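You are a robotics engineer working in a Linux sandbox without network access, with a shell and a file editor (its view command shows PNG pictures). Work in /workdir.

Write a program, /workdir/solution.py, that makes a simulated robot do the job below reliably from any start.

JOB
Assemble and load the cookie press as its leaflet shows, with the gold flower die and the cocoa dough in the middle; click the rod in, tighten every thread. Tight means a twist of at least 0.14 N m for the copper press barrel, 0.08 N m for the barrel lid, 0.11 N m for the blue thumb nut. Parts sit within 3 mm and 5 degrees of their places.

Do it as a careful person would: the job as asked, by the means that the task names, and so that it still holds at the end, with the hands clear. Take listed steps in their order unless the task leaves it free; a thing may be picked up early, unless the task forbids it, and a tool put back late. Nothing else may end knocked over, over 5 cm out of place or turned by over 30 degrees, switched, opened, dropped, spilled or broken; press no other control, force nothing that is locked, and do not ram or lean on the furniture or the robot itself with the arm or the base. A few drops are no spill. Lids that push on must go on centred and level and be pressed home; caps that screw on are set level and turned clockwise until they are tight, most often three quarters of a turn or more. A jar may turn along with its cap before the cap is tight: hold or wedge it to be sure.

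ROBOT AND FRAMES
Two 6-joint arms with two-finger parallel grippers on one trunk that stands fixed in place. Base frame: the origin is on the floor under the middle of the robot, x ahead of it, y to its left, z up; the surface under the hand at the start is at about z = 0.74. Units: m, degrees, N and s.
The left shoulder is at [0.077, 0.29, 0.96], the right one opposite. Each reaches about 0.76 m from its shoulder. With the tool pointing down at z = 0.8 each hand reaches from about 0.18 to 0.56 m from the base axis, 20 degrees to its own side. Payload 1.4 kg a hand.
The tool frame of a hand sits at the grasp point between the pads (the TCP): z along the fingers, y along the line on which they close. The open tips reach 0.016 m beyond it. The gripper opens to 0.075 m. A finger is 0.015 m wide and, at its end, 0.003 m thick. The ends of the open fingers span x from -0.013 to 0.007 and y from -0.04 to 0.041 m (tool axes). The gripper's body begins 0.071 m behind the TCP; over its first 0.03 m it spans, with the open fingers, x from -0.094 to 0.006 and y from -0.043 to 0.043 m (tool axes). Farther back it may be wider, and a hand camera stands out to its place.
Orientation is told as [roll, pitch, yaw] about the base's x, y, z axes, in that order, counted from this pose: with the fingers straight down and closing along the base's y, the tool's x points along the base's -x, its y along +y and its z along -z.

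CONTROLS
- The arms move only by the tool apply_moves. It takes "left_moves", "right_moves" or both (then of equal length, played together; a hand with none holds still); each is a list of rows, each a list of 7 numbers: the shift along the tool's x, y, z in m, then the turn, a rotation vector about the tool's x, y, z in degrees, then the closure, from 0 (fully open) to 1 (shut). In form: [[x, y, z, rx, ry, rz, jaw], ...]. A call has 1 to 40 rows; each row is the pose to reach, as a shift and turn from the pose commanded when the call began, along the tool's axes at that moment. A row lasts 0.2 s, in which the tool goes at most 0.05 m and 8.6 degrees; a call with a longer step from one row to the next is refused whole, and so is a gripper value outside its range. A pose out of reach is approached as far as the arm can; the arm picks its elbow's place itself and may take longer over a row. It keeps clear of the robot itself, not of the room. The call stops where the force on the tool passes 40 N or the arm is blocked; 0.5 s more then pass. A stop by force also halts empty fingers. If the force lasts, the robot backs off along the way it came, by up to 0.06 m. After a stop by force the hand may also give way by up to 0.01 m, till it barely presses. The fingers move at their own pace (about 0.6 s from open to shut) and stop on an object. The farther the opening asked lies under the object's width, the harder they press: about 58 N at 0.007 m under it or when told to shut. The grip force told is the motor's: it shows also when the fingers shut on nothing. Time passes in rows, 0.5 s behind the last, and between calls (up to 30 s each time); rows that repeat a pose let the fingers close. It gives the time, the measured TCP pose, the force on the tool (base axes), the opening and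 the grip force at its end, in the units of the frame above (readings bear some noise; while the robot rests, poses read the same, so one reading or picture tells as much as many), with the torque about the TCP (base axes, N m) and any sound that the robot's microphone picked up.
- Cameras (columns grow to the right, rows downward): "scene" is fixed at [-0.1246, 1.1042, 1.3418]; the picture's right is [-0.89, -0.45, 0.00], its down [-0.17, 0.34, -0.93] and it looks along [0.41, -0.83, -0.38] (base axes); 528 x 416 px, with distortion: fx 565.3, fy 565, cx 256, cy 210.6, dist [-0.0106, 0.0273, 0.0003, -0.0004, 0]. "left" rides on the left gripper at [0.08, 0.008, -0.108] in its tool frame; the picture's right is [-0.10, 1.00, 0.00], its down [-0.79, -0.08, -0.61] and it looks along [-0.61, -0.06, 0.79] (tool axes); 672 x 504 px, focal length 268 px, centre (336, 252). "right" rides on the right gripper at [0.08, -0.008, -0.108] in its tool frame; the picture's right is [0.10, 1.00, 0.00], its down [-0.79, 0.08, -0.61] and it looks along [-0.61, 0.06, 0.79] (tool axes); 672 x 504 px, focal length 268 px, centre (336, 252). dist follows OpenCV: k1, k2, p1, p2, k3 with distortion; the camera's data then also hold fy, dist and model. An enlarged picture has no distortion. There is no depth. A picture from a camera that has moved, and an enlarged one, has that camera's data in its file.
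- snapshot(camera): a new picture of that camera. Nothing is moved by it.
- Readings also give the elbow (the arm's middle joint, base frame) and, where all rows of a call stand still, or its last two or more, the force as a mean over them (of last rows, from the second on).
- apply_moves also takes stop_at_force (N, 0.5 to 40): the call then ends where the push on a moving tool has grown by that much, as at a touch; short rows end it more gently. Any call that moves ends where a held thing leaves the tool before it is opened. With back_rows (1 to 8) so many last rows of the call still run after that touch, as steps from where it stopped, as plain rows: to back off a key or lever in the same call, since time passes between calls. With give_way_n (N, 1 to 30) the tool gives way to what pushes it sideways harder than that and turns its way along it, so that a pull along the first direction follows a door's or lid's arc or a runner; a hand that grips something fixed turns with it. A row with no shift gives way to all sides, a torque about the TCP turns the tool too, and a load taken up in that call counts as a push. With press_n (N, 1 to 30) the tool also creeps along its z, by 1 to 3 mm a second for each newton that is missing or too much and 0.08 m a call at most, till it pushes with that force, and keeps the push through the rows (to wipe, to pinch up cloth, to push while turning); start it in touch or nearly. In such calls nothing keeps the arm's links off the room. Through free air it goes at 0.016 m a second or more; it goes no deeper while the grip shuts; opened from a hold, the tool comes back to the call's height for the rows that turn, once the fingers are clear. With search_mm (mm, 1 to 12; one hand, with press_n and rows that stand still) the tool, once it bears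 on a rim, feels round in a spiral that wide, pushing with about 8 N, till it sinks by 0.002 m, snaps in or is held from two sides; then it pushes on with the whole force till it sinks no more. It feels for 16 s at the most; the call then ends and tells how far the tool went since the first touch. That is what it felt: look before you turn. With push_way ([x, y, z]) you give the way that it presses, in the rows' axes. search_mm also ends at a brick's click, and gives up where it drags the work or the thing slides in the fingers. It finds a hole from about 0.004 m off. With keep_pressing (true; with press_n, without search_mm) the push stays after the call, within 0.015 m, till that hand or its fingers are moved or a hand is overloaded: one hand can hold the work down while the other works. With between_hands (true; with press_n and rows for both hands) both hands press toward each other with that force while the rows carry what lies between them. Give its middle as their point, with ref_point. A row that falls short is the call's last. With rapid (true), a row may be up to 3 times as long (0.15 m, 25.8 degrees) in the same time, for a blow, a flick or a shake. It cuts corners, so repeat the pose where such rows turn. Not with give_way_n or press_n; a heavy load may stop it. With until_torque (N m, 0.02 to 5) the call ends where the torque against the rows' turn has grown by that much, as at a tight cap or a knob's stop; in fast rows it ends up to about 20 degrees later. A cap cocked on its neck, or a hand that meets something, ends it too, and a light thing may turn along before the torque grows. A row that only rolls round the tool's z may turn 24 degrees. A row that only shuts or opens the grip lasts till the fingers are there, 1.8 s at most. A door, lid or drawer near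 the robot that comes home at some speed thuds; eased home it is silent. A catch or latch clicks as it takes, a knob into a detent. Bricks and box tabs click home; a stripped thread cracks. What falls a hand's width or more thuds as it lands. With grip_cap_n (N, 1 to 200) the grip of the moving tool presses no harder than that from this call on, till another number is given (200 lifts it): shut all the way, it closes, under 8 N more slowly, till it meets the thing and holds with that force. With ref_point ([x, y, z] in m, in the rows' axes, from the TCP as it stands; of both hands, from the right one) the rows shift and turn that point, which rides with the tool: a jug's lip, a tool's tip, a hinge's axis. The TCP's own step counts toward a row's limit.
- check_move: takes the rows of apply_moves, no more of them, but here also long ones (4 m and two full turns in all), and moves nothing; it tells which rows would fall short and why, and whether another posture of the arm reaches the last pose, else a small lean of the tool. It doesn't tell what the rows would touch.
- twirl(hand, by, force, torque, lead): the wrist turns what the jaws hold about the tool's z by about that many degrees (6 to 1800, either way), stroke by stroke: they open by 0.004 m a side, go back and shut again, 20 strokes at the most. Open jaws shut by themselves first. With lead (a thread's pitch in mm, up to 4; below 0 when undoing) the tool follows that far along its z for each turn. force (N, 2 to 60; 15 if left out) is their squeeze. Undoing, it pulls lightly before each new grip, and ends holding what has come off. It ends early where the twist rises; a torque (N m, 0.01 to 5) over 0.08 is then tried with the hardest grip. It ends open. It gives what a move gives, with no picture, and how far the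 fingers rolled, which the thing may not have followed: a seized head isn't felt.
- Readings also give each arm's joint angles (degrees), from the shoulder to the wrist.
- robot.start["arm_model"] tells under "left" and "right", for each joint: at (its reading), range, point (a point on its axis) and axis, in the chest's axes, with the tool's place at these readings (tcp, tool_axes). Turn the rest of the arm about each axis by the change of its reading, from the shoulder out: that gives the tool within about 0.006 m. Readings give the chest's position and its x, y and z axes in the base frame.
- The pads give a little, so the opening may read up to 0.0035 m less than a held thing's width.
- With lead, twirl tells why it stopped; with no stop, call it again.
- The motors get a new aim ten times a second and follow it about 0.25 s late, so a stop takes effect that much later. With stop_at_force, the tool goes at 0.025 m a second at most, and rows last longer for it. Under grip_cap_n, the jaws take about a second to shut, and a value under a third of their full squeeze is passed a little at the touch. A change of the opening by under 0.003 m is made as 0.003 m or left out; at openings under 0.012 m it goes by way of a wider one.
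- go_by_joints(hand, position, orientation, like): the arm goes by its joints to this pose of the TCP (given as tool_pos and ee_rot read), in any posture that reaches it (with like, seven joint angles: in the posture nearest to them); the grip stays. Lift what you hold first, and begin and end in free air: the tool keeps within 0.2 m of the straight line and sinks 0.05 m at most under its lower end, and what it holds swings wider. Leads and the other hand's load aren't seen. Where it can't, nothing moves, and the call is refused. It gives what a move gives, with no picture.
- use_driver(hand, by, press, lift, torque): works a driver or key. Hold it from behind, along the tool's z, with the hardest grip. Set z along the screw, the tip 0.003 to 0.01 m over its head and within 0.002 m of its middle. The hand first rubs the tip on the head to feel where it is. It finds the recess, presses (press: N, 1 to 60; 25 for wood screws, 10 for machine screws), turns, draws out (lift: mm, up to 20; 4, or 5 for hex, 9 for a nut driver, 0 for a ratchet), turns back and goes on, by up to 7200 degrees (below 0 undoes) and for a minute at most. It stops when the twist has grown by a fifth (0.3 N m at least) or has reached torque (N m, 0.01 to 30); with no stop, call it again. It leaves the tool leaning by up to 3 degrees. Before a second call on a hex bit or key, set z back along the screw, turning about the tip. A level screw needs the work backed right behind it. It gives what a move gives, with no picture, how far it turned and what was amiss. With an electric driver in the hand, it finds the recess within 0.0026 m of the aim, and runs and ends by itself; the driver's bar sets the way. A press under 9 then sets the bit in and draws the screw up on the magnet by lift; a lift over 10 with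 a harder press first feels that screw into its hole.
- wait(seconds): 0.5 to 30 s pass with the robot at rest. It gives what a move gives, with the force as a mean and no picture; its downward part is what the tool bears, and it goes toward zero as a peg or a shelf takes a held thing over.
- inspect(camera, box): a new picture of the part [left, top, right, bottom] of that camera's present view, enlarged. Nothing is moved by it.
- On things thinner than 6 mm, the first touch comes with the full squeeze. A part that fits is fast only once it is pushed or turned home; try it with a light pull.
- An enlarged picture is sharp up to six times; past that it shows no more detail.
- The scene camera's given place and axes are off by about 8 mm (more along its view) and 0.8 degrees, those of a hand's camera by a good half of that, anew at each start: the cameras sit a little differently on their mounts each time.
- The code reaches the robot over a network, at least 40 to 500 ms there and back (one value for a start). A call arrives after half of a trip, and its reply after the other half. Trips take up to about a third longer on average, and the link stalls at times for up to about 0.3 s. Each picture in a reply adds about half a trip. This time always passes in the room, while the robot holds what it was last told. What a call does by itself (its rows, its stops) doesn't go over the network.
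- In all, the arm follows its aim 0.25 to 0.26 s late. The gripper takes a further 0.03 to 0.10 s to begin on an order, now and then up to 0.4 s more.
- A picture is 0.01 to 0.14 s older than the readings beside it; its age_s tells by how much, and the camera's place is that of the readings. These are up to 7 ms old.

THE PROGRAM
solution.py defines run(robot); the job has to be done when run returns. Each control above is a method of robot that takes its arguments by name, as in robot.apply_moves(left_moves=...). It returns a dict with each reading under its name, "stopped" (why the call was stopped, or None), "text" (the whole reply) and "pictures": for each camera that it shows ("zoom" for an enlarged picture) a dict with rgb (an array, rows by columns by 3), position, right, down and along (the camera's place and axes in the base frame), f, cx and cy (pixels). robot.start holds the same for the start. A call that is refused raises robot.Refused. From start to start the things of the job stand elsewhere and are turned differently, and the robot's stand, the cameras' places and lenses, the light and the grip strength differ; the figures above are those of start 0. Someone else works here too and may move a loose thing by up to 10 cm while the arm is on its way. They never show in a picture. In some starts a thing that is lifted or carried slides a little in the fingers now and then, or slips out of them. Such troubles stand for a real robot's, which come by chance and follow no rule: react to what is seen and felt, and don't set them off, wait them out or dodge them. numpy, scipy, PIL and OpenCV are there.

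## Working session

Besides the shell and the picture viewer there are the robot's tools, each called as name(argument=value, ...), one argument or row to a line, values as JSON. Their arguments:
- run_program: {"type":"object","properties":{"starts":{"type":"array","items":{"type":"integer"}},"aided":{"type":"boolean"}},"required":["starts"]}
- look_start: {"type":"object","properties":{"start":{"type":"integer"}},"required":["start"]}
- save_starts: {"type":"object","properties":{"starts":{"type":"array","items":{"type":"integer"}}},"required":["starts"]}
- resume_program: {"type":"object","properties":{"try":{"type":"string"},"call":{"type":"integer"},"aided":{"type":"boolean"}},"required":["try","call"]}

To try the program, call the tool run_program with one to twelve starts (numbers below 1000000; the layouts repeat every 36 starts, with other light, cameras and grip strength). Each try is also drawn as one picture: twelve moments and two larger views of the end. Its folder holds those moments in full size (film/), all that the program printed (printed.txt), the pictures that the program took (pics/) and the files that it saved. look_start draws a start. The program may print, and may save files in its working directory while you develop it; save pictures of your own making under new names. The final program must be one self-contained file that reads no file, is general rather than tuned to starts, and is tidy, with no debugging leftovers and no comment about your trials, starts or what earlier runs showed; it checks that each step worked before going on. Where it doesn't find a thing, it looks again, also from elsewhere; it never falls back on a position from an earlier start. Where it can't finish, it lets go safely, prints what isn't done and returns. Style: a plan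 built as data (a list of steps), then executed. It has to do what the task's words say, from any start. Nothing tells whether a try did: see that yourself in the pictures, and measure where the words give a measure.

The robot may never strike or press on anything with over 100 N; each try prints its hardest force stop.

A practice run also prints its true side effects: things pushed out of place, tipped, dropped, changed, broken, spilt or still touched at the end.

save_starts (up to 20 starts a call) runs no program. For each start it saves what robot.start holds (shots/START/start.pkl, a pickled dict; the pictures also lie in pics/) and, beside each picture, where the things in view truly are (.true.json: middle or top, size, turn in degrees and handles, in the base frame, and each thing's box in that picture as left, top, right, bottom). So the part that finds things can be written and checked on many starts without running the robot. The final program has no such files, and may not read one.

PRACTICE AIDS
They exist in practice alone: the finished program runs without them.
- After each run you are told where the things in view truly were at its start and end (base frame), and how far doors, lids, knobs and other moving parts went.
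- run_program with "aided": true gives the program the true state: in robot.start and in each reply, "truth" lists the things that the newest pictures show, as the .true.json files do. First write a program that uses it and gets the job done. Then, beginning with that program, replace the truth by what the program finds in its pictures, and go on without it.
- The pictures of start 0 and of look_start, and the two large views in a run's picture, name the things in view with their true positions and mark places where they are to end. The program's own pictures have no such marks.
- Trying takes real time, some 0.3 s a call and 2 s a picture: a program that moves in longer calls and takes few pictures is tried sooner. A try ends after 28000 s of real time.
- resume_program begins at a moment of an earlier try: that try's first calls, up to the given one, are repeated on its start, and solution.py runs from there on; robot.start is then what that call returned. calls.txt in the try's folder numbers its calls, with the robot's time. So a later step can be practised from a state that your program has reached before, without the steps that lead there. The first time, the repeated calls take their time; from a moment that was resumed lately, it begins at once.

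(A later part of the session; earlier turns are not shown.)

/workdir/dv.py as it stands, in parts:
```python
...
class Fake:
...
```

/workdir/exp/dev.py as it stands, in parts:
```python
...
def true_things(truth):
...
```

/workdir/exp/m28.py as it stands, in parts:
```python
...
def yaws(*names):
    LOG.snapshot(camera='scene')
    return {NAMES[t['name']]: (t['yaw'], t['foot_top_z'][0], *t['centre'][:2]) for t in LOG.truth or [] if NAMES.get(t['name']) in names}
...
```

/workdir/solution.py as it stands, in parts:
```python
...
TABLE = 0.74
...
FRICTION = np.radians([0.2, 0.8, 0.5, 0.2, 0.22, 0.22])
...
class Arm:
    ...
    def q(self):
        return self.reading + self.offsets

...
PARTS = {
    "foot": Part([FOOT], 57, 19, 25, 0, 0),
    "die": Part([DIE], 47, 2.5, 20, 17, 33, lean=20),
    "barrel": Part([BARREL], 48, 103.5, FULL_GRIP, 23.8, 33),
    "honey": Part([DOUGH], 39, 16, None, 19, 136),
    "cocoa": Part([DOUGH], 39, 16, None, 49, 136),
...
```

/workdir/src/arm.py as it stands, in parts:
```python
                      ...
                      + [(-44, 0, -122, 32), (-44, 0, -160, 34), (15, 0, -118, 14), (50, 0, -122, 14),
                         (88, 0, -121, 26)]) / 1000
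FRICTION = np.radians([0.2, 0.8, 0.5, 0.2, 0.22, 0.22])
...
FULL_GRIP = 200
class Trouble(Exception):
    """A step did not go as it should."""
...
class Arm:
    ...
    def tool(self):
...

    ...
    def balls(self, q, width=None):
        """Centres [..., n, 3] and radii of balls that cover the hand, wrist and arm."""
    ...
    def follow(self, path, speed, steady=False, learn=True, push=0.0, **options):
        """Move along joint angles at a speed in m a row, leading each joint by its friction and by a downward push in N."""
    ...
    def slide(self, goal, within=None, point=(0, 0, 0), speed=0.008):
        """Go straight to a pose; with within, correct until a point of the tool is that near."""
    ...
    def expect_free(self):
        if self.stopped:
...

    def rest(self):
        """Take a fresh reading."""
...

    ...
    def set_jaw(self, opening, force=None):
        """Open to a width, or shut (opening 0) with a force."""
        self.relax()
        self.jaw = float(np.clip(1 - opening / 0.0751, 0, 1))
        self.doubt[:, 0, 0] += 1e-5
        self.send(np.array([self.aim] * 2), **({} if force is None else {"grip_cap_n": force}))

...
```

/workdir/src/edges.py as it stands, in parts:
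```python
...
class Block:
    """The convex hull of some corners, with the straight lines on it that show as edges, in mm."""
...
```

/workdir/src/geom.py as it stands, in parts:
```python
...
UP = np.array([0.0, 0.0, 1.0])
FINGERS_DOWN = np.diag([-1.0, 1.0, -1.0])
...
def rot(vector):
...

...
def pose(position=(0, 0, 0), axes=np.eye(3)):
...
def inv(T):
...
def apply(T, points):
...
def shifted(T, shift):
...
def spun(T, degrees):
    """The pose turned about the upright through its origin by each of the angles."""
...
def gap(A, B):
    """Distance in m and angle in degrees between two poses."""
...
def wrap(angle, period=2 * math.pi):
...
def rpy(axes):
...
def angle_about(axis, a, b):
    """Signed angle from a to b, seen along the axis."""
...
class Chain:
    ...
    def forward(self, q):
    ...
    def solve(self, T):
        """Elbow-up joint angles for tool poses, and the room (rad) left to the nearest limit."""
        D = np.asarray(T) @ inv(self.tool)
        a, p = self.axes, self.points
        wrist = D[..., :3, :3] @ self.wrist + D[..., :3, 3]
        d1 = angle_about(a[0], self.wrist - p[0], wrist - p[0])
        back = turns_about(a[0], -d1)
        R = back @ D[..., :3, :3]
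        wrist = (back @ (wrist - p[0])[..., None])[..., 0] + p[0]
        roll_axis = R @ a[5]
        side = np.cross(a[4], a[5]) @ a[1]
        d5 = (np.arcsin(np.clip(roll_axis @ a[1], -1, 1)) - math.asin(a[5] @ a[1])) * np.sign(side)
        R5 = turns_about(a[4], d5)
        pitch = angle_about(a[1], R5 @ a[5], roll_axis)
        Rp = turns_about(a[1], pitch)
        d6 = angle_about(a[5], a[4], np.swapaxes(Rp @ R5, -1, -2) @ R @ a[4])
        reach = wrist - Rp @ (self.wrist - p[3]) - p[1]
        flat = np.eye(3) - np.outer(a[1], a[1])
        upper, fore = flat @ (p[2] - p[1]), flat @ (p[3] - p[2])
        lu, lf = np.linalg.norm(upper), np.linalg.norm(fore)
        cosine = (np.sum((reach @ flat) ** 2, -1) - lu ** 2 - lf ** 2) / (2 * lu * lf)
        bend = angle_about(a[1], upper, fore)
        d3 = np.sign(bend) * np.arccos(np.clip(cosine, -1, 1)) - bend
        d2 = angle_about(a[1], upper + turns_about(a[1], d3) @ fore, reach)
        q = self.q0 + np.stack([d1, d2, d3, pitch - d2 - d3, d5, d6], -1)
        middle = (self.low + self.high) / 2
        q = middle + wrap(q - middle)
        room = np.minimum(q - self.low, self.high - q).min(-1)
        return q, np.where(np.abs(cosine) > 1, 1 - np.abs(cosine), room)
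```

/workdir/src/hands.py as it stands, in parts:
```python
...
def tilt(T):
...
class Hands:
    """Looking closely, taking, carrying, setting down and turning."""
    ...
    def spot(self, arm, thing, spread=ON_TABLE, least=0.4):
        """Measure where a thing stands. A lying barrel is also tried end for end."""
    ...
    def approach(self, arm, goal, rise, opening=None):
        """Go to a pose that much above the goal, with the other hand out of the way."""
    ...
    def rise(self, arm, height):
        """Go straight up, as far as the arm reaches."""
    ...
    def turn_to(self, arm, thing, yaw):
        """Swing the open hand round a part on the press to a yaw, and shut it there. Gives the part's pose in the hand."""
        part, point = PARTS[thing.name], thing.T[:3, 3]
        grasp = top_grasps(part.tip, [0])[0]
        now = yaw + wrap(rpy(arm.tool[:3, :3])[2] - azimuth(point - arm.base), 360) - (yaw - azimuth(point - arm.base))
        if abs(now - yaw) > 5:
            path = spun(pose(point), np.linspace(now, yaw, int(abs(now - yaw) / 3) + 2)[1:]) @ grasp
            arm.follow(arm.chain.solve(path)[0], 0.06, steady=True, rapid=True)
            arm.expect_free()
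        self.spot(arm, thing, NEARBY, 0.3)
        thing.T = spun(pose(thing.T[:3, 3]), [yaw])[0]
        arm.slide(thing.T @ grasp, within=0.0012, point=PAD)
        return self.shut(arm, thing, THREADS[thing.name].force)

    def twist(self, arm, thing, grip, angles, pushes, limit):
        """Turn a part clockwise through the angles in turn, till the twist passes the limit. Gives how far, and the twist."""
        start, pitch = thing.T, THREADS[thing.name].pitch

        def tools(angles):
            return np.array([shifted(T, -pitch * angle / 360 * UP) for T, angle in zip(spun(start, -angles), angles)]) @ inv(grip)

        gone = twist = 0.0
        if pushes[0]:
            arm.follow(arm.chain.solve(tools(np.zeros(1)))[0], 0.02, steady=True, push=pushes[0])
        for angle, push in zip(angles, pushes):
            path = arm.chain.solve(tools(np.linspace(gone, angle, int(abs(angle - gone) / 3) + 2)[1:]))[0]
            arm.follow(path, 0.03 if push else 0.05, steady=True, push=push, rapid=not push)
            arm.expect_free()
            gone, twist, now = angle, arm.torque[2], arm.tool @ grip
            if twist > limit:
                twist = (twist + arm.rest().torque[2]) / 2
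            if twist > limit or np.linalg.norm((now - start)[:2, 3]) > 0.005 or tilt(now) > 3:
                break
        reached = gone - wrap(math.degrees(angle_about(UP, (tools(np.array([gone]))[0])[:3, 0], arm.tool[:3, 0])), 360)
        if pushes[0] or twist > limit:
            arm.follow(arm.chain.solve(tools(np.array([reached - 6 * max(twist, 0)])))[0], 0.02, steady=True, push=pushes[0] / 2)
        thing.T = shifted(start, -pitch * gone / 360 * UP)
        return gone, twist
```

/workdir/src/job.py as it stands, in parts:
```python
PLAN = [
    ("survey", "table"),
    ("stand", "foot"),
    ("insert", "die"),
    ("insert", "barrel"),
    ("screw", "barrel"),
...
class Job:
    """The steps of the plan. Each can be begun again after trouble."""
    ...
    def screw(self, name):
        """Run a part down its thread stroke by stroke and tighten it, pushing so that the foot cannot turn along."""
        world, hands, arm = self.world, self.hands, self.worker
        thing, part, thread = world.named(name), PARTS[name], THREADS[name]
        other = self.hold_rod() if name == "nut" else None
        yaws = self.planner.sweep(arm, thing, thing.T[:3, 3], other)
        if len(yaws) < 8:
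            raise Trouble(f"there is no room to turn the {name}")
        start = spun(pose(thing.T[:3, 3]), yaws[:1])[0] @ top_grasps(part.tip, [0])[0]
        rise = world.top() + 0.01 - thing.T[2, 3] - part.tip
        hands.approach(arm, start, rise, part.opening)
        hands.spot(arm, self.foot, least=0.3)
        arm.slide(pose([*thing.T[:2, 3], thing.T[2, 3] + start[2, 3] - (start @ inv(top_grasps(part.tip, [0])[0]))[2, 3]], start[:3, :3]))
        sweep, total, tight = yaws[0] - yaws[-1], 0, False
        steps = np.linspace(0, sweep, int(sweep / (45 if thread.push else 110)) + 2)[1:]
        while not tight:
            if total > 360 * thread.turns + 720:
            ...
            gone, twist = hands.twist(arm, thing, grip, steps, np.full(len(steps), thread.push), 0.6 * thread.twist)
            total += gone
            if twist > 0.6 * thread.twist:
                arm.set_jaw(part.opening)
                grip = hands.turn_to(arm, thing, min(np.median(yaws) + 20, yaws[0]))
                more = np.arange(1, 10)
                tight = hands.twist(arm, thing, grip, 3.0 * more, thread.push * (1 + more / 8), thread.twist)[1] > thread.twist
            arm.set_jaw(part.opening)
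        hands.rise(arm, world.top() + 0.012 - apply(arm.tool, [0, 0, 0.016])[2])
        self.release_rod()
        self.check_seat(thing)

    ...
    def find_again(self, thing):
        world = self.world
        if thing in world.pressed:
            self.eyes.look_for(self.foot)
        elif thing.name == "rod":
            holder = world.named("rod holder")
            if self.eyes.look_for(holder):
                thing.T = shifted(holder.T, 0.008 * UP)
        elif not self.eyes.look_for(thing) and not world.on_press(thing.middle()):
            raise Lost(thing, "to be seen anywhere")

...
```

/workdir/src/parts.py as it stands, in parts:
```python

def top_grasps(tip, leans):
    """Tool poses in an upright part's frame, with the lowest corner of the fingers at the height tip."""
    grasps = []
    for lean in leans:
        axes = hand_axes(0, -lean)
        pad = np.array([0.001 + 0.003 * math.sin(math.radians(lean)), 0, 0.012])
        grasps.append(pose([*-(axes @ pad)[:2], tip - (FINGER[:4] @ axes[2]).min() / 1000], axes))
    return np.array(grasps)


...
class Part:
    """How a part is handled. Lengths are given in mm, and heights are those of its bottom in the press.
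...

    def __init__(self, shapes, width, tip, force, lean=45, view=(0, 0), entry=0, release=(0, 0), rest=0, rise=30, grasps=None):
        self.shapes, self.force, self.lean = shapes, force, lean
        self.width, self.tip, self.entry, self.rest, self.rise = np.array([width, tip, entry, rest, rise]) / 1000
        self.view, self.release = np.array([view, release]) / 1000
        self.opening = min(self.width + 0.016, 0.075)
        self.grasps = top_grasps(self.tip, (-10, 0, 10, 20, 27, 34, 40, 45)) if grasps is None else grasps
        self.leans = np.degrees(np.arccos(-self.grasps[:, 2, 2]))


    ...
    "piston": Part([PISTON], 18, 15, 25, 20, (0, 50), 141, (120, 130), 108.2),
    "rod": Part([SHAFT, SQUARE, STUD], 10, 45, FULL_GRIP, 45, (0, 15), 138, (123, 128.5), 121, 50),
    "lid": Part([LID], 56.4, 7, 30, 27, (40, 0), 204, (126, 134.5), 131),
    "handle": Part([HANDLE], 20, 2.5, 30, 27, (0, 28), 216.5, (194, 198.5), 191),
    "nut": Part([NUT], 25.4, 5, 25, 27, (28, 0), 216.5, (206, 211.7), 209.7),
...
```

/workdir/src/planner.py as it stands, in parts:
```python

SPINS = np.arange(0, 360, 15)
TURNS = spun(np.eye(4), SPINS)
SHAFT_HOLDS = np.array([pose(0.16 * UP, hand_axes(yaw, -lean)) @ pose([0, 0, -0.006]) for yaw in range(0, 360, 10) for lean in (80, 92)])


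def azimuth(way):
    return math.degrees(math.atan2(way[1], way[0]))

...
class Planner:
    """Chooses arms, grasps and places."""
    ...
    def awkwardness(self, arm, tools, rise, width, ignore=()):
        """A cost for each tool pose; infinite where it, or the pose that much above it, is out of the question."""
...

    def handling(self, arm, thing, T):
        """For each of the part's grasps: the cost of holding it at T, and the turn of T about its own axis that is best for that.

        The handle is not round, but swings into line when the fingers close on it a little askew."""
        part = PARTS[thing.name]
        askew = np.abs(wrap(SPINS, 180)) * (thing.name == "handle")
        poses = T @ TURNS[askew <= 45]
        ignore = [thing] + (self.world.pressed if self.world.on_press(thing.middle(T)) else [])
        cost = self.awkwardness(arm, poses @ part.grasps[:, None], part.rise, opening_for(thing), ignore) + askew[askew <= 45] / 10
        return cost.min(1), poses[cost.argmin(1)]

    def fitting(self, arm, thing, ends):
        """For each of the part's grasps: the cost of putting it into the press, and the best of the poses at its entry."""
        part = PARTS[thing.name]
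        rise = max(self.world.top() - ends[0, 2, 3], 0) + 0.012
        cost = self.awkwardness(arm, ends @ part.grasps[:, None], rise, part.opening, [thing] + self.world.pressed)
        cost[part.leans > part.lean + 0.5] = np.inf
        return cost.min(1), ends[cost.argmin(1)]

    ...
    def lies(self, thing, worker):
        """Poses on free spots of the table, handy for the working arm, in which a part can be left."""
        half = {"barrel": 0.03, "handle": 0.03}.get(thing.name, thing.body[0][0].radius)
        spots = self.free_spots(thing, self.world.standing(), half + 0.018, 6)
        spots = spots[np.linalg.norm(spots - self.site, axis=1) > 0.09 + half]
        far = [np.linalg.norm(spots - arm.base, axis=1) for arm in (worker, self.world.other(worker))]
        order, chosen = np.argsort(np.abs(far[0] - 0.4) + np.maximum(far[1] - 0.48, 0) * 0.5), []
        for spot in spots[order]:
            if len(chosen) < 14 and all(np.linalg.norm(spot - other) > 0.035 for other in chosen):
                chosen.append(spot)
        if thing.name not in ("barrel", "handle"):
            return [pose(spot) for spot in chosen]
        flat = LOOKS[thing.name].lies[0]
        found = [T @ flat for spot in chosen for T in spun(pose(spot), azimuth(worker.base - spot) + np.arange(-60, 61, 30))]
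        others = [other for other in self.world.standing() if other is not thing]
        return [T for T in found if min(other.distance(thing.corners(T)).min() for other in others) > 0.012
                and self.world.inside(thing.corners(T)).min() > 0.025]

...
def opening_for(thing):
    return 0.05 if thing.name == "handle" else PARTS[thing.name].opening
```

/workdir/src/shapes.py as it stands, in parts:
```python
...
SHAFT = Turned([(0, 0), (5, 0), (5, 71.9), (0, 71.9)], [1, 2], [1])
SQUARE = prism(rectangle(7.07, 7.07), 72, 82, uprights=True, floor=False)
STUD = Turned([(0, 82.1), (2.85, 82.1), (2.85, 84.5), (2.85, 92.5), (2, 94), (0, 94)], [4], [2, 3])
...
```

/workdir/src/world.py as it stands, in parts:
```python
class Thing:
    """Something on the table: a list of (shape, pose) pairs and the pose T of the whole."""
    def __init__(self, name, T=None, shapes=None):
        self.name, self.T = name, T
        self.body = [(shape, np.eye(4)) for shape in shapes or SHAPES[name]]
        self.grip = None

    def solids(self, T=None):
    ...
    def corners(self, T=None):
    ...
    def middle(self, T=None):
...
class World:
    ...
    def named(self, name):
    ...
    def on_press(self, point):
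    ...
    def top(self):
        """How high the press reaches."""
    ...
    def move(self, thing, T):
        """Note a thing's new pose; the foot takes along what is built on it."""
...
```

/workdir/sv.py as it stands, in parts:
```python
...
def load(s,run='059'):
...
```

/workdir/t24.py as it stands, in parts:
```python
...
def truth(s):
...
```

```bash
cd /workdir && python3 - <<'EOF'
def sub(f,a,b,n=1):
    s=open(f).read(); assert s.count(a)>=1,(f,a); open(f,'w').write(s.replace(a,b,n))
s=open('src/job.py').read()
a=s.index('        start = spun(pose(thing.T[:3, 3]), yaws[:1])'); b=s.index('        hands.rise(arm, world.top() + 0.012 - apply(arm.tool, [0, 0, 0.016])[2])')
s=s[:a]+'''        grasp = spun(np.eye(4), yaws[:1])[0] @ top_grasps(part.tip, [0])[0]
        hands.approach(arm, pose(thing.T[:3, 3]) @ grasp, world.top() + 0.01 - thing.T[2, 3] - part.tip, part.opening)
        hands.spot(arm, self.foot, least=0.3)
        arm.slide(pose(thing.T[:3, 3]) @ grasp)
        sweep, stiff, tight = yaws[0] - yaws[-1], False, False
        while not tight:
            left = 360 * thread.turns - 40 - thing.screwed
            if left < -400:
                raise Trouble(f"the {name} does not get tight")
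            if left > 20 and not stiff:
                stroke = min(left, sweep)
                grip = hands.turn_to(arm, thing, yaws[0] - (sweep - stroke) / 2)
                angles = np.linspace(0, stroke, int(stroke / (45 if thread.push else 110)) + 2)[1:]
                stiff = hands.twist(arm, thing, grip, angles, thread.push, 0.6 * thread.twist) is not None
            else:
                stroke = min(70, sweep)
                grip = hands.turn_to(arm, thing, yaws[0] - (sweep - stroke) / 2)
                twist = hands.twist(arm, thing, grip, np.arange(5, stroke + 1, 5), 1.3 * thread.push, thread.twist)
                stiff, tight = False, twist is not None and twist > thread.twist
            arm.set_jaw(part.opening)
'''+s[b:]
open('src/job.py','w').write(s)
s=open('src/hands.py').read()
a=s.index('    def twist(')
s=s[:a]+'''    def twist(self, arm, thing, grip, angles, push, limit):
        """Turn a part clockwise to each of the angles, pushing the harder the more it resists.

        Gives the twist if that passed the limit or the press began to shift, else None."""
        start, pitch = thing.T, THREADS[thing.name].pitch

        def path(a, b):
            angles = np.linspace(a, b, int(abs(b - a) / 3) + 2)[1:]
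            parts = [shifted(T, -pitch * angle / 360 * UP) for T, angle in zip(spun(start, -angles), angles)]
            return arm.chain.solve(np.array(parts) @ inv(grip))[0]

        gone, twist, ended = 0.0, 0.0, False
        if push:
            arm.follow(path(0, 0), 0.02, steady=True, push=push)
        for angle in angles:
            push = min(push * (1.15 if twist > 0.6 * limit else 1), 26)
            arm.follow(path(gone, angle), 0.03 if push else 0.05, steady=True, push=push, rapid=not push)
            arm.expect_free()
            gone, twist, now = angle, arm.torque[2], arm.tool @ grip
            if twist > limit:
                twist = (twist + arm.rest().torque[2]) / 2
            ended = twist > limit or np.linalg.norm((now - start)[:2, 3]) > 0.005 or tilt(now) > 3
            if ended:
                break
        gone -= wrap(math.degrees(angle_about(UP, start[:3, 0], now[:3, 0])) + gone, 360)
        if push or ended:
            arm.follow(path(gone, gone), 0.02, steady=True, push=push / 2)
        thing.T, thing.screwed = shifted(start, -pitch * gone / 360 * UP), thing.screwed + gone
        return twist if ended else None
'''
s=s.replace('''        now = yaw + wrap(rpy(arm.tool[:3, :3])[2] - azimuth(point - arm.base), 360) - (yaw - azimuth(point - arm.base))
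''','''        outward = azimuth(point - arm.base)
        now = outward + wrap(rpy(arm.tool[:3, :3])[2] - outward, 360)
''')
open('src/hands.py','w').write(s)
sub('src/world.py','        self.grip = None\n','        self.grip, self.screwed = None, 0.0\n')
EOF
cat > dry.py <<'EOF'
from dv import *
from t24 import truth
import traceback
class Dry:
    class Refused(Exception): pass
    def __init__(s):
        s.start=Fake('runs/059_start1').start; s.n=0; s.t=0; s.q={}; s.aim={}; s.w={'left':.075,'right':.075}; s.f={'left':0,'right':0}; s.low=(1,); s.step=None
    def bind(s,job):
        s.job=job
        for a in job.world.arms: s.q[a.side]=s.aim[a.side]=a.reading.copy()
    def reply(s,text='',tq=0):
        r={'stopped':None,'text':text}; s.n+=1; s.t+=0.7
        for a in s.job.world.arms:
            T=a.told.forward(s.q[a.side])
            for k,v in dict(tool_pos=T[:3,3],ee_rot=rpy(T[:3,:3]),width=s.w[a.side],grasp_force=s.f[a.side],ft_force=[0,0,0],torque=[0,0,tq]).items(): r[a.side+'_'+k]=v
        return r
    def wait(s,seconds): return s.reply(tq=s.tq)
    def apply_moves(s,left_moves=None,right_moves=None,**kw):
        side='left' if left_moves else 'right'; rows=np.array(left_moves or right_moves); a=getattr(s.job.world,side); T=a.told.forward(s.aim[side]); s.t+=0.2*len(rows)
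        for r in rows:
            s.aim[side],room=a.told.solve(T@pose(r[:3],rot(np.radians(r[3:6]))))
            if room<-0.03: print('   out of range',s.step,room)
            s.q[side]=np.clip(s.q[side],s.aim[side]-FRICTION,s.aim[side]+FRICTION)
        if 'grip_cap_n' in kw: s.q[side]=s.aim[side].copy()
        w=0.0751*(1-rows[-1,6]); want=getattr(s,'want',0)
        s.w[side],s.f[side]=(max(w,want-0.001),3) if w<want and (w==0 or want>0.035 and w>want-.004) else (w,0)
        if w==0 and a.anchored: s.w[side]=0.009
        s.tq=0.3 if s.step and s.step[0]=='screw' and s.job.world.named(s.step[1]).screwed>360*THREADS[s.step[1]].turns-45 else 0
        return s.reply('heard: snap',s.tq)
def layout(W,s):
    cal=pickle.load(open(f'cal/{s if 1<=s<=12 else 4}.pkl','rb')); W.table=cal['table']
    if 1<=s<=12: W.things=[Thing(n,T) for n,T in cal['things'] if n!='clutter']+[Thing('clutter',pose(TABLE*UP),[Block(c*1000)]) for c in cal['clutter']]
    else:
        W.things=true_things(truth(s)); names=[t.name for t in W.things]
        if 'rod holder' not in names: W.things.append(Thing('rod holder',shifted(W.named('rod').T,-0.008*UP)))
        if 'rod' not in names: W.things.append(Thing('rod',shifted(W.named('rod holder').T,0.008*UP)))
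        x=min(t.corners()[:,0].min() for t in W.things)-0.02
        W.table=spatial.ConvexHull([(x,-.35),(x,.6),(.85,.6),(.85,-.35)]).equations
Hands.close_up=lambda s,*a: None
def _spot(s,arm,thing,*a,**k): s.world.robot.t+=0.3
Hands.spot=_spot; Hands.feel=lambda s,arm: None; Job.read_square=lambda *a: None
_shut=Hands.shut
def shut(s,arm,thing,force): s.world.robot.want=PARTS[thing.name].width; return _shut(s,arm,thing,force)
Hands.shut=shut
_take=Hands.take
def take(s,thing,move):
    OUT.append('%s:%s%.0f/%.0f'%(thing.name[:3],move.arm.side[0].upper(),tilt(move.start@move.grasp@pose(axes=FINGERS_DOWN)),move.cost)); return _take(s,thing,move)
Hands.take=take
_sw=Planner.sweep
for s in map(int,sys.argv[1:]):
    r=Dry(); job=Job(r); r.bind(job); layout(job.world,s); OUT=[]; t0=time.time()
    try:
        for r.step in PLAN[1:]:
            getattr(job,r.step[0])(r.step[1])
            if r.step[0]=='stand': OUT.append('%s@%.2f,%.2f'%(job.worker.side[0],*job.planner.site[:2]))
        err=''
    except Exception as e:
        err='FAIL %s %r %s'%(r.step,e,[f'{f.name}:{f.lineno}' for f in traceback.extract_tb(e.__traceback__)][1:])
    print(s,'%.0fs'%(time.time()-t0),r.n,'%.0f'%r.t,' '.join(OUT),err,flush=True)
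EOF
python3 dry.py 1 2 3 4
```

```text
1 5s 30 63 foo:L40/11 l@0.37,0.17 die:L0/3 FAIL ('insert', 'barrel') Trouble('neither hand can get at the barrel') ['insert:167', 'fetch:116', 'put_aside:73']
   out of range ('insert', 'piston') -0.03820307020425817
   out of range ('insert', 'piston') -0.05129766767267818
   out of range ('insert', 'piston') -0.059409901261023634
   out of range ('insert', 'piston') -0.06221078654425205
   out of range ('insert', 'piston') -0.12409825226936677
   out of range ('insert', 'piston') -0.12270741555006026
   out of range ('insert', 'piston') -0.12150731345389065
   out of range ('insert', 'piston') -0.11792062358310851
   out of range ('insert', 'piston') -0.11297850372188312
   out of range ('insert', 'piston') -0.10651407161573845
   out of range ('insert', 'piston') -0.09849086302708177
   out of range ('insert', 'piston') -0.08897734476227814
   out of range ('insert', 'piston') -0.07793967539194879
   out of range ('insert', 'piston') -0.06551550099587544
   out of range ('insert', 'piston') -0.051943661265502206
   out of range ('insert', 'piston') -0.03756523771708875
   out of range ('insert', 'piston') -0.06363304115388524
   out of range ('insert', 'piston') -0.06549684260544986
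   out of range ('insert', 'piston') -0.06735213891954439
   out of range ('insert', 'piston') -0.0691987754729173
   out of range ('insert', 'piston') -0.07016900490032318
   out of range ('insert', 'piston') -0.0715337613372995
   out of range ('insert', 'piston') -0.07288986254221697
   out of range ('insert', 'lid') -0.03123317958473093
   out of range ('insert', 'lid') -0.03337936411044029
   out of range ('insert', 'lid') -0.034013076919165774
2 13s 1651 2139 foo:L0/2 l@0.37,0.23 die:L0/3 bar:L9/19 bar:L48/14 hon:L20/5 coc:L10/4 hon:L27/7 pis:L40/8 pis:L0/2 rod:L34/8 lid:L10/3 han:R40/12 han:L10/4 nut:L10/3 
3 5s 0 0  FAIL ('stand', 'foot') Trouble('neither hand can get at the handle') ['stand:84', 'put_aside:73']
   out of range ('insert', 'rod') -0.042255473241856745
   out of range ('insert', 'rod') -0.04089375042830001
   out of range ('insert', 'rod') -0.03855473630082207
   out of range ('insert', 'rod') -0.036695851783329125
   out of range ('insert', 'rod') -0.03184393899569171
   out of range ('insert', 'rod') -0.043365885005793636
   out of range ('insert', 'rod') -0.040787905451766804
   out of range ('insert', 'rod') -0.036070051559386807
4 15s 1885 2377 foo:L0/2 l@0.37,0.29 die:L0/3 bar:L48/13 hon:L10/4 coc:L0/3 hon:L10/4 pis:L10/2 rod:L27/5 lid:L10/3 han:R27/10 han:L10/4 nut:L10/3 
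```

```bash
cd /workdir && python3 - <<'EOF'
s=open('dry.py').read()
s=s.replace("if room<-0.03: print('   out of range',s.step,room)","if room<-0.03 and s.low!=s.n: s.low=s.n; print('   out of range',s.step,'%.2f'%room,np.degrees(s.aim[side]).round(),[f.name for f in traceback.extract_stack()][1:-2])")
s=s.replace("for s in map(int,sys.argv[1:]):","for s in map(int,sys.argv[1:] if __name__=='__main__' else []):")
open('dry.py','w').write(s)
EOF
python3 dry.py 2 4 | cut -c1-250
cat > t40.py <<'EOF'
from dry import *
for s,name in ((1,'barrel'),(3,'handle')):
    r=Dry(); job=Job(r); r.bind(job); W=job.world; layout(W,s); t=W.named(name); P=job.planner
    print(np.degrees(W.left.chain.low),np.degrees(W.left.chain.high))
    print(name,t.middle(),azimuth(t.T[:3,2 if name=='barrel' else 0]),[(np.linalg.norm((t.middle()-a.base)[:2]),azimuth(t.middle()-a.base)) for a in W.arms])
    for a in W.arms: print(P.handling(a,t,t.T)[0])
    W.things=[t]
    for a in W.arms: print(P.handling(a,t,t.T)[0])
EOF
python3 t40.py
```

```text
   out of range ('insert', 'piston') -0.04 [ 10.  82.  14.  48. 104.  18.] ['insert', 'fetch', 'put_aside', 'take', 'take', 'approach', 'travel', 'follow']
   out of range ('insert', 'piston') -0.12 [ 12.  80.  14.  46. 104.  22.] ['insert', 'fetch', 'put_aside', 'take', 'take', 'slide', 'follow']
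   out of range ('insert', 'piston') -0.06 [  9.  84.  14.  43. 104.  20.] ['insert', 'fetch', 'put_aside', 'take', 'take', 'slide', 'nudge', 'follow']
   out of range ('insert', 'piston') -0.07 [  8.  83.  14.  45. 104.  19.] ['insert', 'fetch', 'put_aside', 'take', 'take', 'slide', 'nudge', 'follow']
   out of range ('insert', 'lid') -0.03 [ 12.  81.  14.  78.  85. -32.] ['insert', 'fetch', 'take', 'take', 'approach', 'travel', 'follow']
2 14s 1651 2139 foo:L0/2 l@0.37,0.23 die:L0/3 bar:L9/19 bar:L48/14 hon:L20/5 coc:L10/4 hon:L27/7 pis:L40/8 pis:L0/2 rod:L34/8 lid:L10/3 han:R40/12 han:L10/4 nut:L10/3 
   out of range ('insert', 'rod') -0.04 [33. 69. 14. 69. 86. -2.] ['insert', 'fetch', 'take', 'take', 'slide', 'follow']
   out of range ('insert', 'rod') -0.04 [32. 74. 14. 65. 88. -5.] ['insert', 'line_up', 'approach', 'travel', 'follow']
4 15s 1885 2377 foo:L0/2 l@0.37,0.29 die:L0/3 bar:L48/13 hon:L10/4 coc:L0/3 hon:L10/4 pis:L10/2 rod:L27/5 lid:L10/3 han:R27/10 han:L10/4 nut:L10/3 
[-148.  -88.    2.  -88.    2. -118.] [173. 118. 175.  88. 178. 118.]
barrel [0.65 0.23 0.77] -58.41608548236301 [(np.float64(0.5962745816995709), -6.6031915814983675), (np.float64(0.7955995263380414), 41.91022196143164)]
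[ inf  inf  inf  inf  inf  inf  inf  inf  inf  inf  inf 5.04  inf 6.03  inf 6.28  inf 9.05  inf]
[inf inf inf inf inf inf inf inf inf inf inf inf inf inf inf inf inf inf inf]
[ inf  inf  inf  inf  inf  inf  inf  inf  inf  inf  inf 5.04  inf 6.03  inf 6.28  inf 9.05  inf]
[inf inf inf inf inf inf inf inf inf inf inf inf inf inf inf inf inf inf inf]
[-148.  -88.    2.  -88.    2. -118.] [173. 118. 175.  88. 178. 118.]
handle [0.67 0.02 0.75] 65.95328365009857 [(np.float64(0.6728643438134384), -24.391395965429027), (np.float64(0.6921032229993563), 27.73835164608639)]
[inf inf inf inf inf inf inf inf]
[inf inf inf inf inf inf inf inf]
[inf inf inf inf inf inf inf inf]
[inf inf inf inf inf inf inf inf]
```

```bash
cd /workdir && python3 - <<'EOF'
def sub(f,a,b,n=1):
    s=open(f).read(); assert s.count(a)>=1,(f,a); open(f,'w').write(s.replace(a,b,n))
sub('src/geom.py','''        room = np.minimum(q - self.low, self.high - q).min(-1)
        return q, np.where(np.abs(cosine) > 1, 1 - np.abs(cosine), room)''','''        return q, np.minimum(np.minimum(q - self.low, self.high - q).min(-1), 1.5 * (1 - np.abs(cosine)))''')
sub('src/geom.py','the room (rad) left to the nearest limit."""','the room (rad) left to the nearest limit or to full stretch."""')
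sub('src/arm.py','(88, 0, -121, 26)','(88, 0, -121, 24)')
sub('src/parts.py','''        self.grasps = top_grasps(self.tip, (-10, 0, 10, 20, 27, 34, 40, 45)) if grasps is None else grasps
        self.leans = np.degrees(np.arccos(-self.grasps[:, 2, 2]))
''','''        self.grasps = top_grasps(self.tip, (-10, 0, 10, 20, 27, 34, 40, 45, 50)) if grasps is None else grasps
        self.fit = np.degrees(np.arccos(-self.grasps[:, 2, 2])) < lean + 0.5
        self.turns, self.askew = np.array([TURNS] * len(self.grasps)), np.zeros(len(TURNS))


class Bar(Part):
    """A part that is not round. It can be taken by an end too, and swings into line when the fingers close on it askew."""

    def __init__(self, *arguments):
        super().__init__(*arguments)
        pivots = [np.eye(4)] * len(self.grasps) + [pose([-0.028, 0, 0])] * 4
        self.grasps = np.array(pivots) @ np.vstack([self.grasps, self.grasps[-4:]])
        self.fit = np.r_[self.fit, [False] * 4]
        angles = np.arange(-45, 46, 15)
        self.turns = np.array([[end @ turn @ inv(pivot) for end in spun(np.eye(4), (0, 180)) for turn in spun(pivot, angles)]
                               for pivot in pivots])
        self.askew = np.tile(np.abs(angles), 2)
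''')
sub('src/parts.py','"handle": Part(','"handle": Bar(')
sub('src/parts.py','''

def top_grasps''','''

SPINS = np.arange(0, 360, 15)
TURNS = spun(np.eye(4), SPINS)


def top_grasps''')
sub('src/parts.py','self.shapes, self.force, self.lean = shapes, force, lean','self.shapes, self.force = shapes, force')
sub('src/parts.py','def __init__(self, shapes, width, tip, force, lean=45,','def __init__(self, shapes, width, tip, force, lean=0,')
sub('src/parts.py','"rod": Part([SHAFT, SQUARE, STUD], 10, 45, FULL_GRIP, 45,','"rod": Part([SHAFT, SQUARE, STUD], 10, 45, FULL_GRIP, 50,')
sub('src/planner.py','''SPINS = np.arange(0, 360, 15)
TURNS = spun(np.eye(4), SPINS)
''','')
s=open('src/planner.py').read()
a=s.index('    def handling('); b=s.index('    def fitting(')
s=s[:a]+'''    def handling(self, arm, thing, T):
        """For each of the part's grasps: the cost of holding it at T, and the turn of T about its own axis that is best for that."""
        part = PARTS[thing.name]
        poses = T @ part.turns
        ignore = [thing] + (self.world.pressed if self.world.on_press(thing.middle(T)) else [])
        cost = self.awkwardness(arm, poses @ part.grasps[:, None], part.rise, opening_for(thing), ignore) + part.askew / 10
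        return cost.min(1), poses[np.arange(len(poses)), cost.argmin(1)]

'''+s[b:]
s=s.replace("cost[part.leans > part.lean + 0.5] = np.inf","cost[~part.fit] = np.inf").replace("np.arange(-60, 61, 30)","np.arange(-90, 91, 30)").replace('return 0.05 if thing.name','return 0.06 if thing.name')
open('src/planner.py','w').write(s)
s=open('dry.py').read()
s=s.replace("if room<-0.03 and s.low!=s.n: s.low=s.n;","if room<-0.04 and s.low!=s.step: s.low=s.step;")
open('dry.py','w').write(s)
EOF
(python3 dry.py $(seq 0 17) > /tmp/a.txt &  python3 dry.py $(seq 18 35) > /tmp/b.txt; wait); cat /tmp/a.txt /tmp/b.txt | cut -c1-260
```

```text
0 15s 1760 2155 foo:L0/2 l@0.35,0.23 die:L0/3 bar:L38/14 hon:L0/4 coc:L0/3 hon:L10/4 pis:L0/2 rod:L27/5 lid:L20/4 han:L0/4 nut:L10/3 
1 11s 1036 1402 foo:L45/13 l@0.37,0.17 die:L0/3 bar:L35/22 bar:L39/15 hon:R0/6 hon:L0/2 coc:L20/5 hon:R0/6 hon:L0/2 pis:L0/2 rod:R34/8 lid:L10/3 han:L10/4 nut:L10/3 FAIL ('screw', 'nut') Trouble('the other hand cannot reach the rod') ['screw:269', 'hold_rod:24
   out of range ('insert', 'piston') -0.28 [10. 81. 14. 45. 93.  9.] ['insert', 'fetch', 'put_aside', 'take', 'take', 'slide', 'follow']
2 16s 1566 2066 foo:L0/2 l@0.37,0.23 die:L0/3 bar:L9/19 bar:L48/14 hon:L27/7 coc:L10/4 hon:L27/7 pis:L40/9 pis:L0/2 rod:L40/10 lid:L20/5 han:R40/12 han:L10/4 nut:L10/3 
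3 6s 0 0  FAIL ('stand', 'foot') Trouble('neither hand can get at the handle') ['stand:84', 'put_aside:73']
4 17s 1840 2319 foo:L0/2 l@0.37,0.29 die:L0/3 bar:L48/13 hon:L10/4 coc:L0/3 hon:L10/4 pis:L10/2 rod:L34/8 lid:L10/3 han:R27/10 han:L10/4 nut:L10/3 
5 20s 2087 2868 foo:R20/7 foo:L0/2 l@0.31,0.35 die:L0/3 bar:L38/13 hon:L27/7 coc:L10/4 hon:L27/7 pis:L0/2 rod:L20/4 lid:L0/3 han:L34/10 han:L0/6 nut:L20/5 
   out of range ('insert', 'honey') -0.07 [50. 82. 14. 64. 92.  4.] ['insert', 'fetch', 'take', 'take', 'slide', 'nudge', 'follow']
6 13s 938 1253 foo:L0/2 l@0.31,0.17 die:L0/3 bar:L39/13 hon:L20/5 coc:L10/4 hon:L20/6 pis:L0/2 rod:R27/6 lid:L10/3 han:R27/11 han:L0/4 nut:L10/3 FAIL ('insert', 'nut') Trouble('the left arm has no free way') ['insert:170', 'line_up:131', 'approach:62', 'travel
   out of range ('insert', 'handle') -0.08 [-11.  26.  77.  93.  86.  19.] ['insert', 'line_up', 'slide', 'follow']
7 14s 1168 1714 foo:L10/3 l@0.32,0.37 die:L0/3 bar:L48/13 hon:L20/6 coc:L10/4 hon:L20/5 pis:L10/2 rod:L40/10 lid:L10/3 han:R10/9 han:L0/4 nut:L10/3 FAIL ('screw', 'nut') Trouble('the other hand cannot reach the rod') ['screw:269', 'hold_rod:248']
8 14s 1792 2324 lid:L0/6 foo:L0/2 l@0.36,0.34 die:L0/3 bar:L15/18 bar:L48/13 hon:L10/4 coc:L0/3 hon:L0/5 pis:L0/2 rod:L27/6 lid:L10/3 han:L20/5 nut:R0/8 nut:L10/3 
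   out of range ('insert', 'piston') -0.05 [21. 78. 14. 65. 91.  5.] ['insert', 'fetch', 'put_aside', 'take', 'take', 'approach', 'travel', 'follow']
9 13s 926 1248 foo:L0/2 l@0.34,0.18 die:L0/3 bar:L21/20 bar:R49/15 hon:L10/4 coc:L0/3 hon:L10/4 pis:L27/7 pis:L0/2 rod:R34/8 lid:L20/4 han:R20/9 han:L10/4 nut:L10/3 FAIL ('insert', 'nut') Trouble('the left arm has no free way') ['insert:167', 'fetch:115', 'tak
10 16s 1768 2218 bar:L2/6 foo:L20/5 l@0.35,0.28 die:L0/3 bar:L48/13 hon:L10/4 coc:L0/3 hon:L20/5 pis:L0/2 rod:L40/10 lid:L10/3 han:R10/9 han:L10/4 nut:L10/3 
11 12s 1015 1324 foo:L0/2 l@0.32,0.18 die:L0/3 bar:L48/13 hon:L20/5 coc:L10/4 hon:L20/5 pis:L0/2 rod:R27/6 lid:L20/4 han:R10/9 han:L10/4 nut:L10/3 FAIL ('screw', 'nut') Trouble('the other hand cannot reach the rod') ['screw:269', 'hold_rod:248']
   out of range ('insert', 'nut') -0.06 [22. 78. 14. 61. 89.  7.] ['insert', 'fetch', 'take', 'take', 'approach', 'travel', 'follow']
12 13s 1689 2145 foo:L0/2 l@0.36,0.24 die:L0/3 bar:L50/15 hon:L0/5 coc:L10/4 hon:L20/5 pis:L0/2 rod:L27/5 lid:L10/3 han:L0/4 nut:L27/7 
   out of range ('insert', 'handle') -0.15 [ 19.  79.  14.  79.  83. -47.] ['insert', 'fetch', 'take', 'take', 'slide', 'follow']
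13 11s 1080 1500 foo:R10/3 r@0.36,-0.26 die:L0/8 die:R0/3 bar:L19/18 bar:R48/13 hon:R0/3 coc:R0/3 hon:R0/3 pis:L10/6 pis:R0/2 rod:R27/5 lid:R10/3 han:R10/5 nut:R10/3 
14 14s 1810 2413 foo:L0/2 l@0.35,0.32 die:L0/3 bar:R2/18 bar:L48/13 hon:R0/6 hon:L0/2 coc:L0/5 hon:R0/6 hon:L0/2 pis:L0/2 rod:L34/9 lid:L10/3 han:R0/9 han:L10/4 nut:L10/3 
15 11s 1016 1319 foo:L20/4 l@0.34,0.17 die:L0/3 bar:L48/13 hon:L20/5 coc:L10/4 hon:L20/5 pis:L0/2 rod:R27/6 lid:L10/3 han:R10/9 han:L10/4 nut:L10/3 FAIL ('screw', 'nut') Trouble('the other hand cannot reach the rod') ['screw:269', 'hold_rod:248']
16 12s 1267 1743 foo:R34/8 r@0.36,-0.26 die:L10/8 die:R0/3 bar:L15/18 bar:R49/13 hon:R10/4 coc:R0/3 hon:R0/3 pis:L10/6 pis:R0/2 rod:L45/14 lid:L10/8 lid:R10/3 han:L0/10 han:R10/4 nut:R10/3 
   out of range ('insert', 'rod') -0.08 [29. 71. 14. 72. 87. -7.] ['insert', 'line_up', 'approach', 'travel', 'follow']
   out of range ('insert', 'nut') -0.04 [48. 79. 14. 59. 89. -1.] ['insert', 'fetch', 'take', 'take', 'rise', 'slide', 'follow']
17 13s 1151 1628 foo:L40/10 r@0.36,-0.26 die:L0/8 die:R0/3 bar:L2/17 bar:R48/13 hon:R0/3 coc:R0/3 hon:R0/3 pis:L0/6 pis:R0/2 rod:R20/4 lid:R27/6 han:R45/13 han:R10/4 nut:R20/5 
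18 1s 0 0  FAIL ('stand', 'foot') Trouble('neither hand can get at the handle') ['stand:84', 'put_aside:73']
19 15s 1764 2252 foo:L0/3 l@0.36,0.34 die:L0/3 bar:L48/13 hon:R0/6 hon:L0/2 coc:L20/5 hon:R0/6 hon:L0/2 pis:L0/2 rod:L34/9 lid:L10/3 han:R20/9 han:L10/4 nut:L20/5 
20 15s 1743 2171 foo:L0/2 l@0.36,0.23 die:L0/3 bar:L38/13 hon:L10/4 coc:L0/3 hon:L10/4 pis:L0/2 rod:L27/5 lid:L10/3 han:R20/9 han:L10/4 nut:L10/3 
   out of range ('insert', 'handle') -0.14 [ 14.  81.  14.  66.  61. -58.] ['insert', 'fetch', 'put_aside', 'take', 'take', 'slide', 'follow']
21 13s 1055 1475 foo:R34/8 r@0.37,-0.26 die:L0/8 die:R0/3 bar:R48/13 hon:R10/4 coc:R0/3 hon:R0/3 pis:R0/2 rod:L50/15 lid:R10/3 han:R34/11 han:R10/4 nut:L0/8 nut:R10/3 
   out of range ('insert', 'handle') -0.04 [21. 81. 14. 77. 94. 21.] ['insert', 'fetch', 'take', 'take', 'approach', 'travel', 'follow']
22 13s 1205 2008 foo:R34/8 r@0.36,-0.26 die:L10/9 die:R0/4 bar:L2/18 bar:R38/13 hon:R0/3 coc:R0/3 hon:R0/3 pis:L0/6 pis:R0/2 rod:R10/3 lid:R10/3 han:R10/5 nut:R10/3 
   out of range ('insert', 'lid') -0.11 [20. 81. 14. 58. 92.  4.] ['insert', 'fetch', 'take', 'take', 'slide', 'nudge', 'follow']
23 14s 1800 2270 foo:L0/2 l@0.36,0.31 die:L0/3 bar:L2/18 bar:L49/13 hon:L0/3 coc:L0/3 hon:L0/3 pis:L0/2 rod:L0/3 lid:L27/7 han:R34/12 han:L10/4 nut:L10/3 
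   out of range ('insert', 'lid') -0.08 [64. 82. 14. 56. 88. -3.] ['insert', 'fetch', 'take', 'take', 'slide', 'nudge', 'follow']
24 13s 1136 1622 foo:L40/10 r@0.36,-0.26 die:L10/8 die:R0/3 bar:L2/18 bar:R49/13 hon:R0/5 coc:R10/4 hon:R0/3 pis:L20/7 pis:R0/2 rod:R40/10 lid:R27/6 han:L34/11 han:R10/4 nut:R10/3 
   out of range ('insert', 'handle') -0.05 [ 18.  82.  14.  62.  71. -41.] ['insert', 'fetch', 'take', 'take', 'slide', 'nudge', 'follow']
25 14s 1354 1779 foo:R20/5 r@0.38,-0.26 die:L0/9 die:R0/4 bar:L15/18 bar:R48/13 hon:R0/3 coc:R0/3 hon:R0/3 pis:R10/2 rod:R40/10 lid:L0/7 lid:R10/3 han:R27/7 nut:L0/8 nut:R10/3 
   out of range ('insert', 'lid') -0.21 [ 8. 78. 14. 61. 92. 12.] ['insert', 'fetch', 'take', 'take', 'slide', 'follow']
26 15s 1790 2330 foo:L0/2 l@0.41,0.28 die:L0/3 bar:L31/21 bar:L38/15 hon:L20/4 coc:L10/2 hon:L20/4 pis:L10/2 rod:L34/8 lid:L27/6 han:R34/11 han:L10/4 nut:L10/3 
   out of range ('insert', 'handle') -0.05 [ 28.  82.  14.  62.  75. -34.] ['insert', 'fetch', 'take', 'take', 'approach', 'travel', 'follow']
27 13s 1074 1496 foo:R20/5 r@0.36,-0.26 die:L0/9 die:R0/4 bar:L9/18 bar:R38/13 hon:R0/3 coc:R0/3 hon:R0/3 pis:L0/6 pis:R0/2 rod:R10/3 lid:R10/3 han:R27/8 nut:R10/4 
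   out of range ('insert', 'lid') -0.11 [43. 79. 14. 76. 91.  2.] ['insert', 'fetch', 'take', 'take', 'slide', 'follow']
28 13s 1029 1453 foo:R34/9 r@0.36,-0.26 die:L0/8 die:R0/3 bar:L9/17 bar:R49/13 hon:R0/3 coc:R0/3 hon:R0/3 pis:L0/6 pis:R0/2 rod:R10/2 lid:R10/4 han:R27/7 nut:R10/3 
   out of range ('insert', 'piston') -0.10 [70. 79. 14. 66. 88. -6.] ['insert', 'fetch', 'take', 'take', 'slide', 'follow']
29 12s 1015 1439 foo:R27/6 r@0.35,-0.22 die:L0/8 die:R0/3 bar:L48/15 hon:R0/3 coc:R0/3 hon:R0/3 pis:R20/5 rod:R10/3 lid:R27/6 han:L0/9 han:R10/4 nut:R10/4 
   out of range ('insert', 'piston') -0.05 [  52.   79.   14.   86.   90. -109.] ['insert', 'fetch', 'take', 'take', 'slide', 'follow']
   out of range ('insert', 'nut') -0.09 [55. 82. 14. 56. 89. -3.] ['insert', 'fetch', 'take', 'take', 'slide', 'nudge', 'follow']
30 11s 1102 1539 foo:R10/3 r@0.36,-0.26 die:L0/8 die:R0/3 bar:L2/17 bar:R48/13 hon:R0/3 coc:R0/3 hon:R0/3 pis:R0/4 rod:R27/5 lid:R27/6 han:R10/4 nut:R27/6 
   out of range ('insert', 'handle') -0.07 [30. 83. 14. 49. 98. 12.] ['insert', 'fetch', 'put_aside', 'take', 'take', 'slide', 'nudge', 'follow']
31 13s 1313 1810 foo:L40/10 r@0.36,-0.26 die:L10/8 die:R0/3 bar:L24/18 bar:R49/13 hon:R10/4 coc:R10/4 hon:R0/3 pis:L27/8 pis:R0/2 rod:L45/14 lid:L10/8 lid:R10/3 han:R34/10 han:R10/4 nut:R27/6 
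32 13s 1387 1812 foo:L40/10 r@0.36,-0.26 die:L10/8 die:R0/3 bar:L9/17 bar:R49/13 hon:R10/4 coc:R0/3 hon:R0/3 pis:R10/2 rod:R34/8 lid:R20/4 han:L20/10 han:R10/4 nut:L0/8 nut:R10/3 
   out of range ('insert', 'handle') -0.05 [ 18.  79.  14.  85. 100.  81.] ['insert', 'fetch', 'take', 'take', 'slide', 'follow']
33 12s 1255 1660 foo:R10/3 r@0.36,-0.26 die:L0/8 die:R0/3 bar:R41/15 hon:R0/3 coc:R0/3 hon:R0/3 pis:L0/6 pis:R0/2 rod:R20/4 lid:R20/4 han:R10/5 nut:L0/8 nut:R10/3 
34 12s 1445 1910 foo:R34/9 r@0.41,-0.26 die:L0/9 die:R0/4 bar:L41/20 bar:R48/13 hon:R10/4 coc:R10/4 hon:R0/3 pis:L0/6 pis:R0/2 rod:R50/15 lid:L27/9 lid:R10/3 han:R10/4 nut:L0/8 nut:R10/3 
   out of range ('insert', 'rod') -0.08 [41. 73. 14. 92. 90. 99.] ['insert', 'fetch', 'take', 'take', 'slide', 'follow']
35 11s 1215 1620 foo:R27/7 r@0.36,-0.26 die:L0/8 die:R0/3 bar:L11/18 bar:R38/13 hon:R0/3 coc:R0/3 hon:R0/3 pis:L10/6 pis:R0/2 rod:R0/4 lid:R20/4 han:R10/6 nut:R10/3 
```

```bash
cd /workdir && cat > t41.py <<'EOF'
from dry import *
r=Dry(); job=Job(r); r.bind(job); W=job.world; layout(W,0); P=job.planner; nut=W.named('nut'); W.things=[nut]; nut.T=pose([0.8,0,0.74])
for pt in ([.37,.17],[.35,.23],[.36,.32],[.31,.17],[.40,.25],[.32,.37],[.30,.25]):
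    point=np.array([*pt,TABLE]); tools=pose(point)@SHAFT_HOLDS; B=W.right
    q,room=B.chain.solve(np.stack([tools@pose([0,0,-b]) for b in (0,.02,.06)])); out=[]
    for k in np.flatnonzero(room.min(0)>0.06):
        y=P.sweep(W.left,nut,point+0.21*UP,q[0,k]); out.append('%d/%d:%d'%(wrap(k//2*10-azimuth(point-B.base),360),(80,92)[k%2],5*len(y)))
    print(pt,'%.2f'%np.linalg.norm((point-B.base)[:2]),5*len(P.sweep(W.left,nut,point+0.21*UP)),' '.join(out))
    if pt==[.35,.23]:
        k=np.flatnonzero(room.min(0)>0.06)[-1]; print(np.degrees(q[0,k])); c,rad=B.balls(q[0,k],0.01); print(np.c_[c-point,rad][-22:].T*1000)
EOF
python3 t41.py
cat > t42.py <<'EOF'
from dry import *
r=Dry(); job=Job(r); r.bind(job); W=job.world; layout(W,26); P=job.planner; t=W.named('lid'); a=W.left
c,p=P.handling(a,t,t.T); print(c); T=p[4]@PARTS['lid'].grasps[4]
for h in (0,.03): q,room=a.chain.solve(shifted(T,h*UP)); print(np.degrees(q),room,gap(a.chain.forward(q),shifted(T,h*UP)))
EOF
python3 t42.py
```

```text
[0.37, 0.17] 0.56 235 -56/80:155 -56/92:235 -46/80:155 -46/92:235 -36/80:150 -36/92:235 -26/80:140 -26/92:235 -16/80:130 -6/80:120 3/80:110 13/80:100 23/80:90 23/92:235 33/80:80 33/92:235 43/80:70 43/92:235 53/80:60 53/92:235 63/80:50 -66/80:155
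[0.35, 0.23] 0.60 235 -61/80:155 -61/92:235 -51/80:155 -51/92:235 -41/80:155 -41/92:235 -31/80:150 -31/92:235 -21/80:140 -21/92:235 -11/80:130 -11/92:235 -1/80:120 -1/92:235 8/80:110 8/92:235 18/80:100 18/92:235 28/80:90 28/92:235 38/80:80 38/92:235 48/80:70 48/92:235 58/80:60 58/92:235
[ 45.17  63.89  75.75 -57.23  15.32   7.32]
[[  70.38   46.13   21.89   70.99   46.75   22.5    71.61   47.36   23.11   64.73   83.72   61.71   63.09   61.93 -192.26 -150.49 -108.72  -72.73  -36.74   -0.75   35.24   81.32]
 [ -65.91  -79.91  -93.91  -66.97  -80.97  -94.97  -68.02  -82.02  -96.02 -112.12 -145.01 -106.88 -109.28 -107.27 -431.55 -389.49 -347.43 -311.19 -274.96 -238.73 -202.5  -156.06]
 [ 165.79  165.79  165.79  200.77  200.77  200.77  235.75  235.75  235.75  199.52  198.19  140.69  105.57   67.63  277.98  307.02  336.06  299.09  262.13  225.16  188.2   257.02]
 [  15.     15.     15.     15.     15.     15.     15.     15.     15.     32.     34.     14.     14.     24.     42.     42.     42.     42.     42.     42.     42.     42.  ]]
[0.36, 0.32] 0.69 235 -54/92:235 -44/80:155 -44/92:235 -34/80:155 -34/92:235 -24/80:155 -24/92:235 -14/80:150 -14/92:235 -4/80:140 -4/92:235 5/80:130 5/92:235 15/80:120 15/92:235 25/80:110 25/92:235 35/80:100 35/92:235 45/80:90 45/92:235
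[0.31, 0.17] 0.53 235 -61/80:160 -51/80:160 -51/92:235 -41/80:150 -41/92:235 -31/80:140 -21/80:130 -11/80:120 -1/80:110 8/80:100 18/80:90 28/80:80 38/80:70 38/92:235 48/80:60 48/92:235 58/80:50
[0.4, 0.25] 0.65 235 -58/80:155 -58/92:235 -48/80:155 -48/92:235 -38/80:155 -38/92:235 -28/80:155 -28/92:235 -18/80:145 -18/92:235 -8/80:135 -8/92:235 1/80:125 1/92:235 11/80:115 11/92:235 21/80:105 21/92:235 31/80:95 31/92:235 41/80:85 41/92:235 51/80:75 51/92:235 61/92:235
[0.32, 0.37] 0.72 245 -38/80:155 -38/92:245 -28/80:155 -28/92:245 -18/80:155 -18/92:245 -8/80:155 -8/92:245 1/80:145 1/92:245 11/80:135 11/92:245 21/80:125 21/92:245 31/80:115 31/92:245 41/92:245
[0.3, 0.25] 0.60 245 -56/80:155 -56/92:245 -46/80:155 -46/92:245 -36/80:155 -36/92:245 -26/80:150 -26/92:245 -16/80:140 -16/92:245 -6/80:130 -6/92:245 3/80:120 3/92:245 13/80:110 13/92:245 23/80:100 23/92:245 33/80:90 33/92:245 43/80:80 43/92:245 53/80:70 53/92:245 63/80:60
[ inf  inf  inf  inf 4.   4.67 5.69 6.71 7.88]
[ 3.91 68.72 48.23 36.27 93.57  7.02] 0.26332631235014253 (np.float64(7.044384221283475e-05), 4.959944787915015e-08)
[ 3.91 66.49 45.72 41.01 93.57  7.02] 0.2273750776470464 (np.float64(7.044384221298004e-05), 4.9599440511583986e-08)
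```

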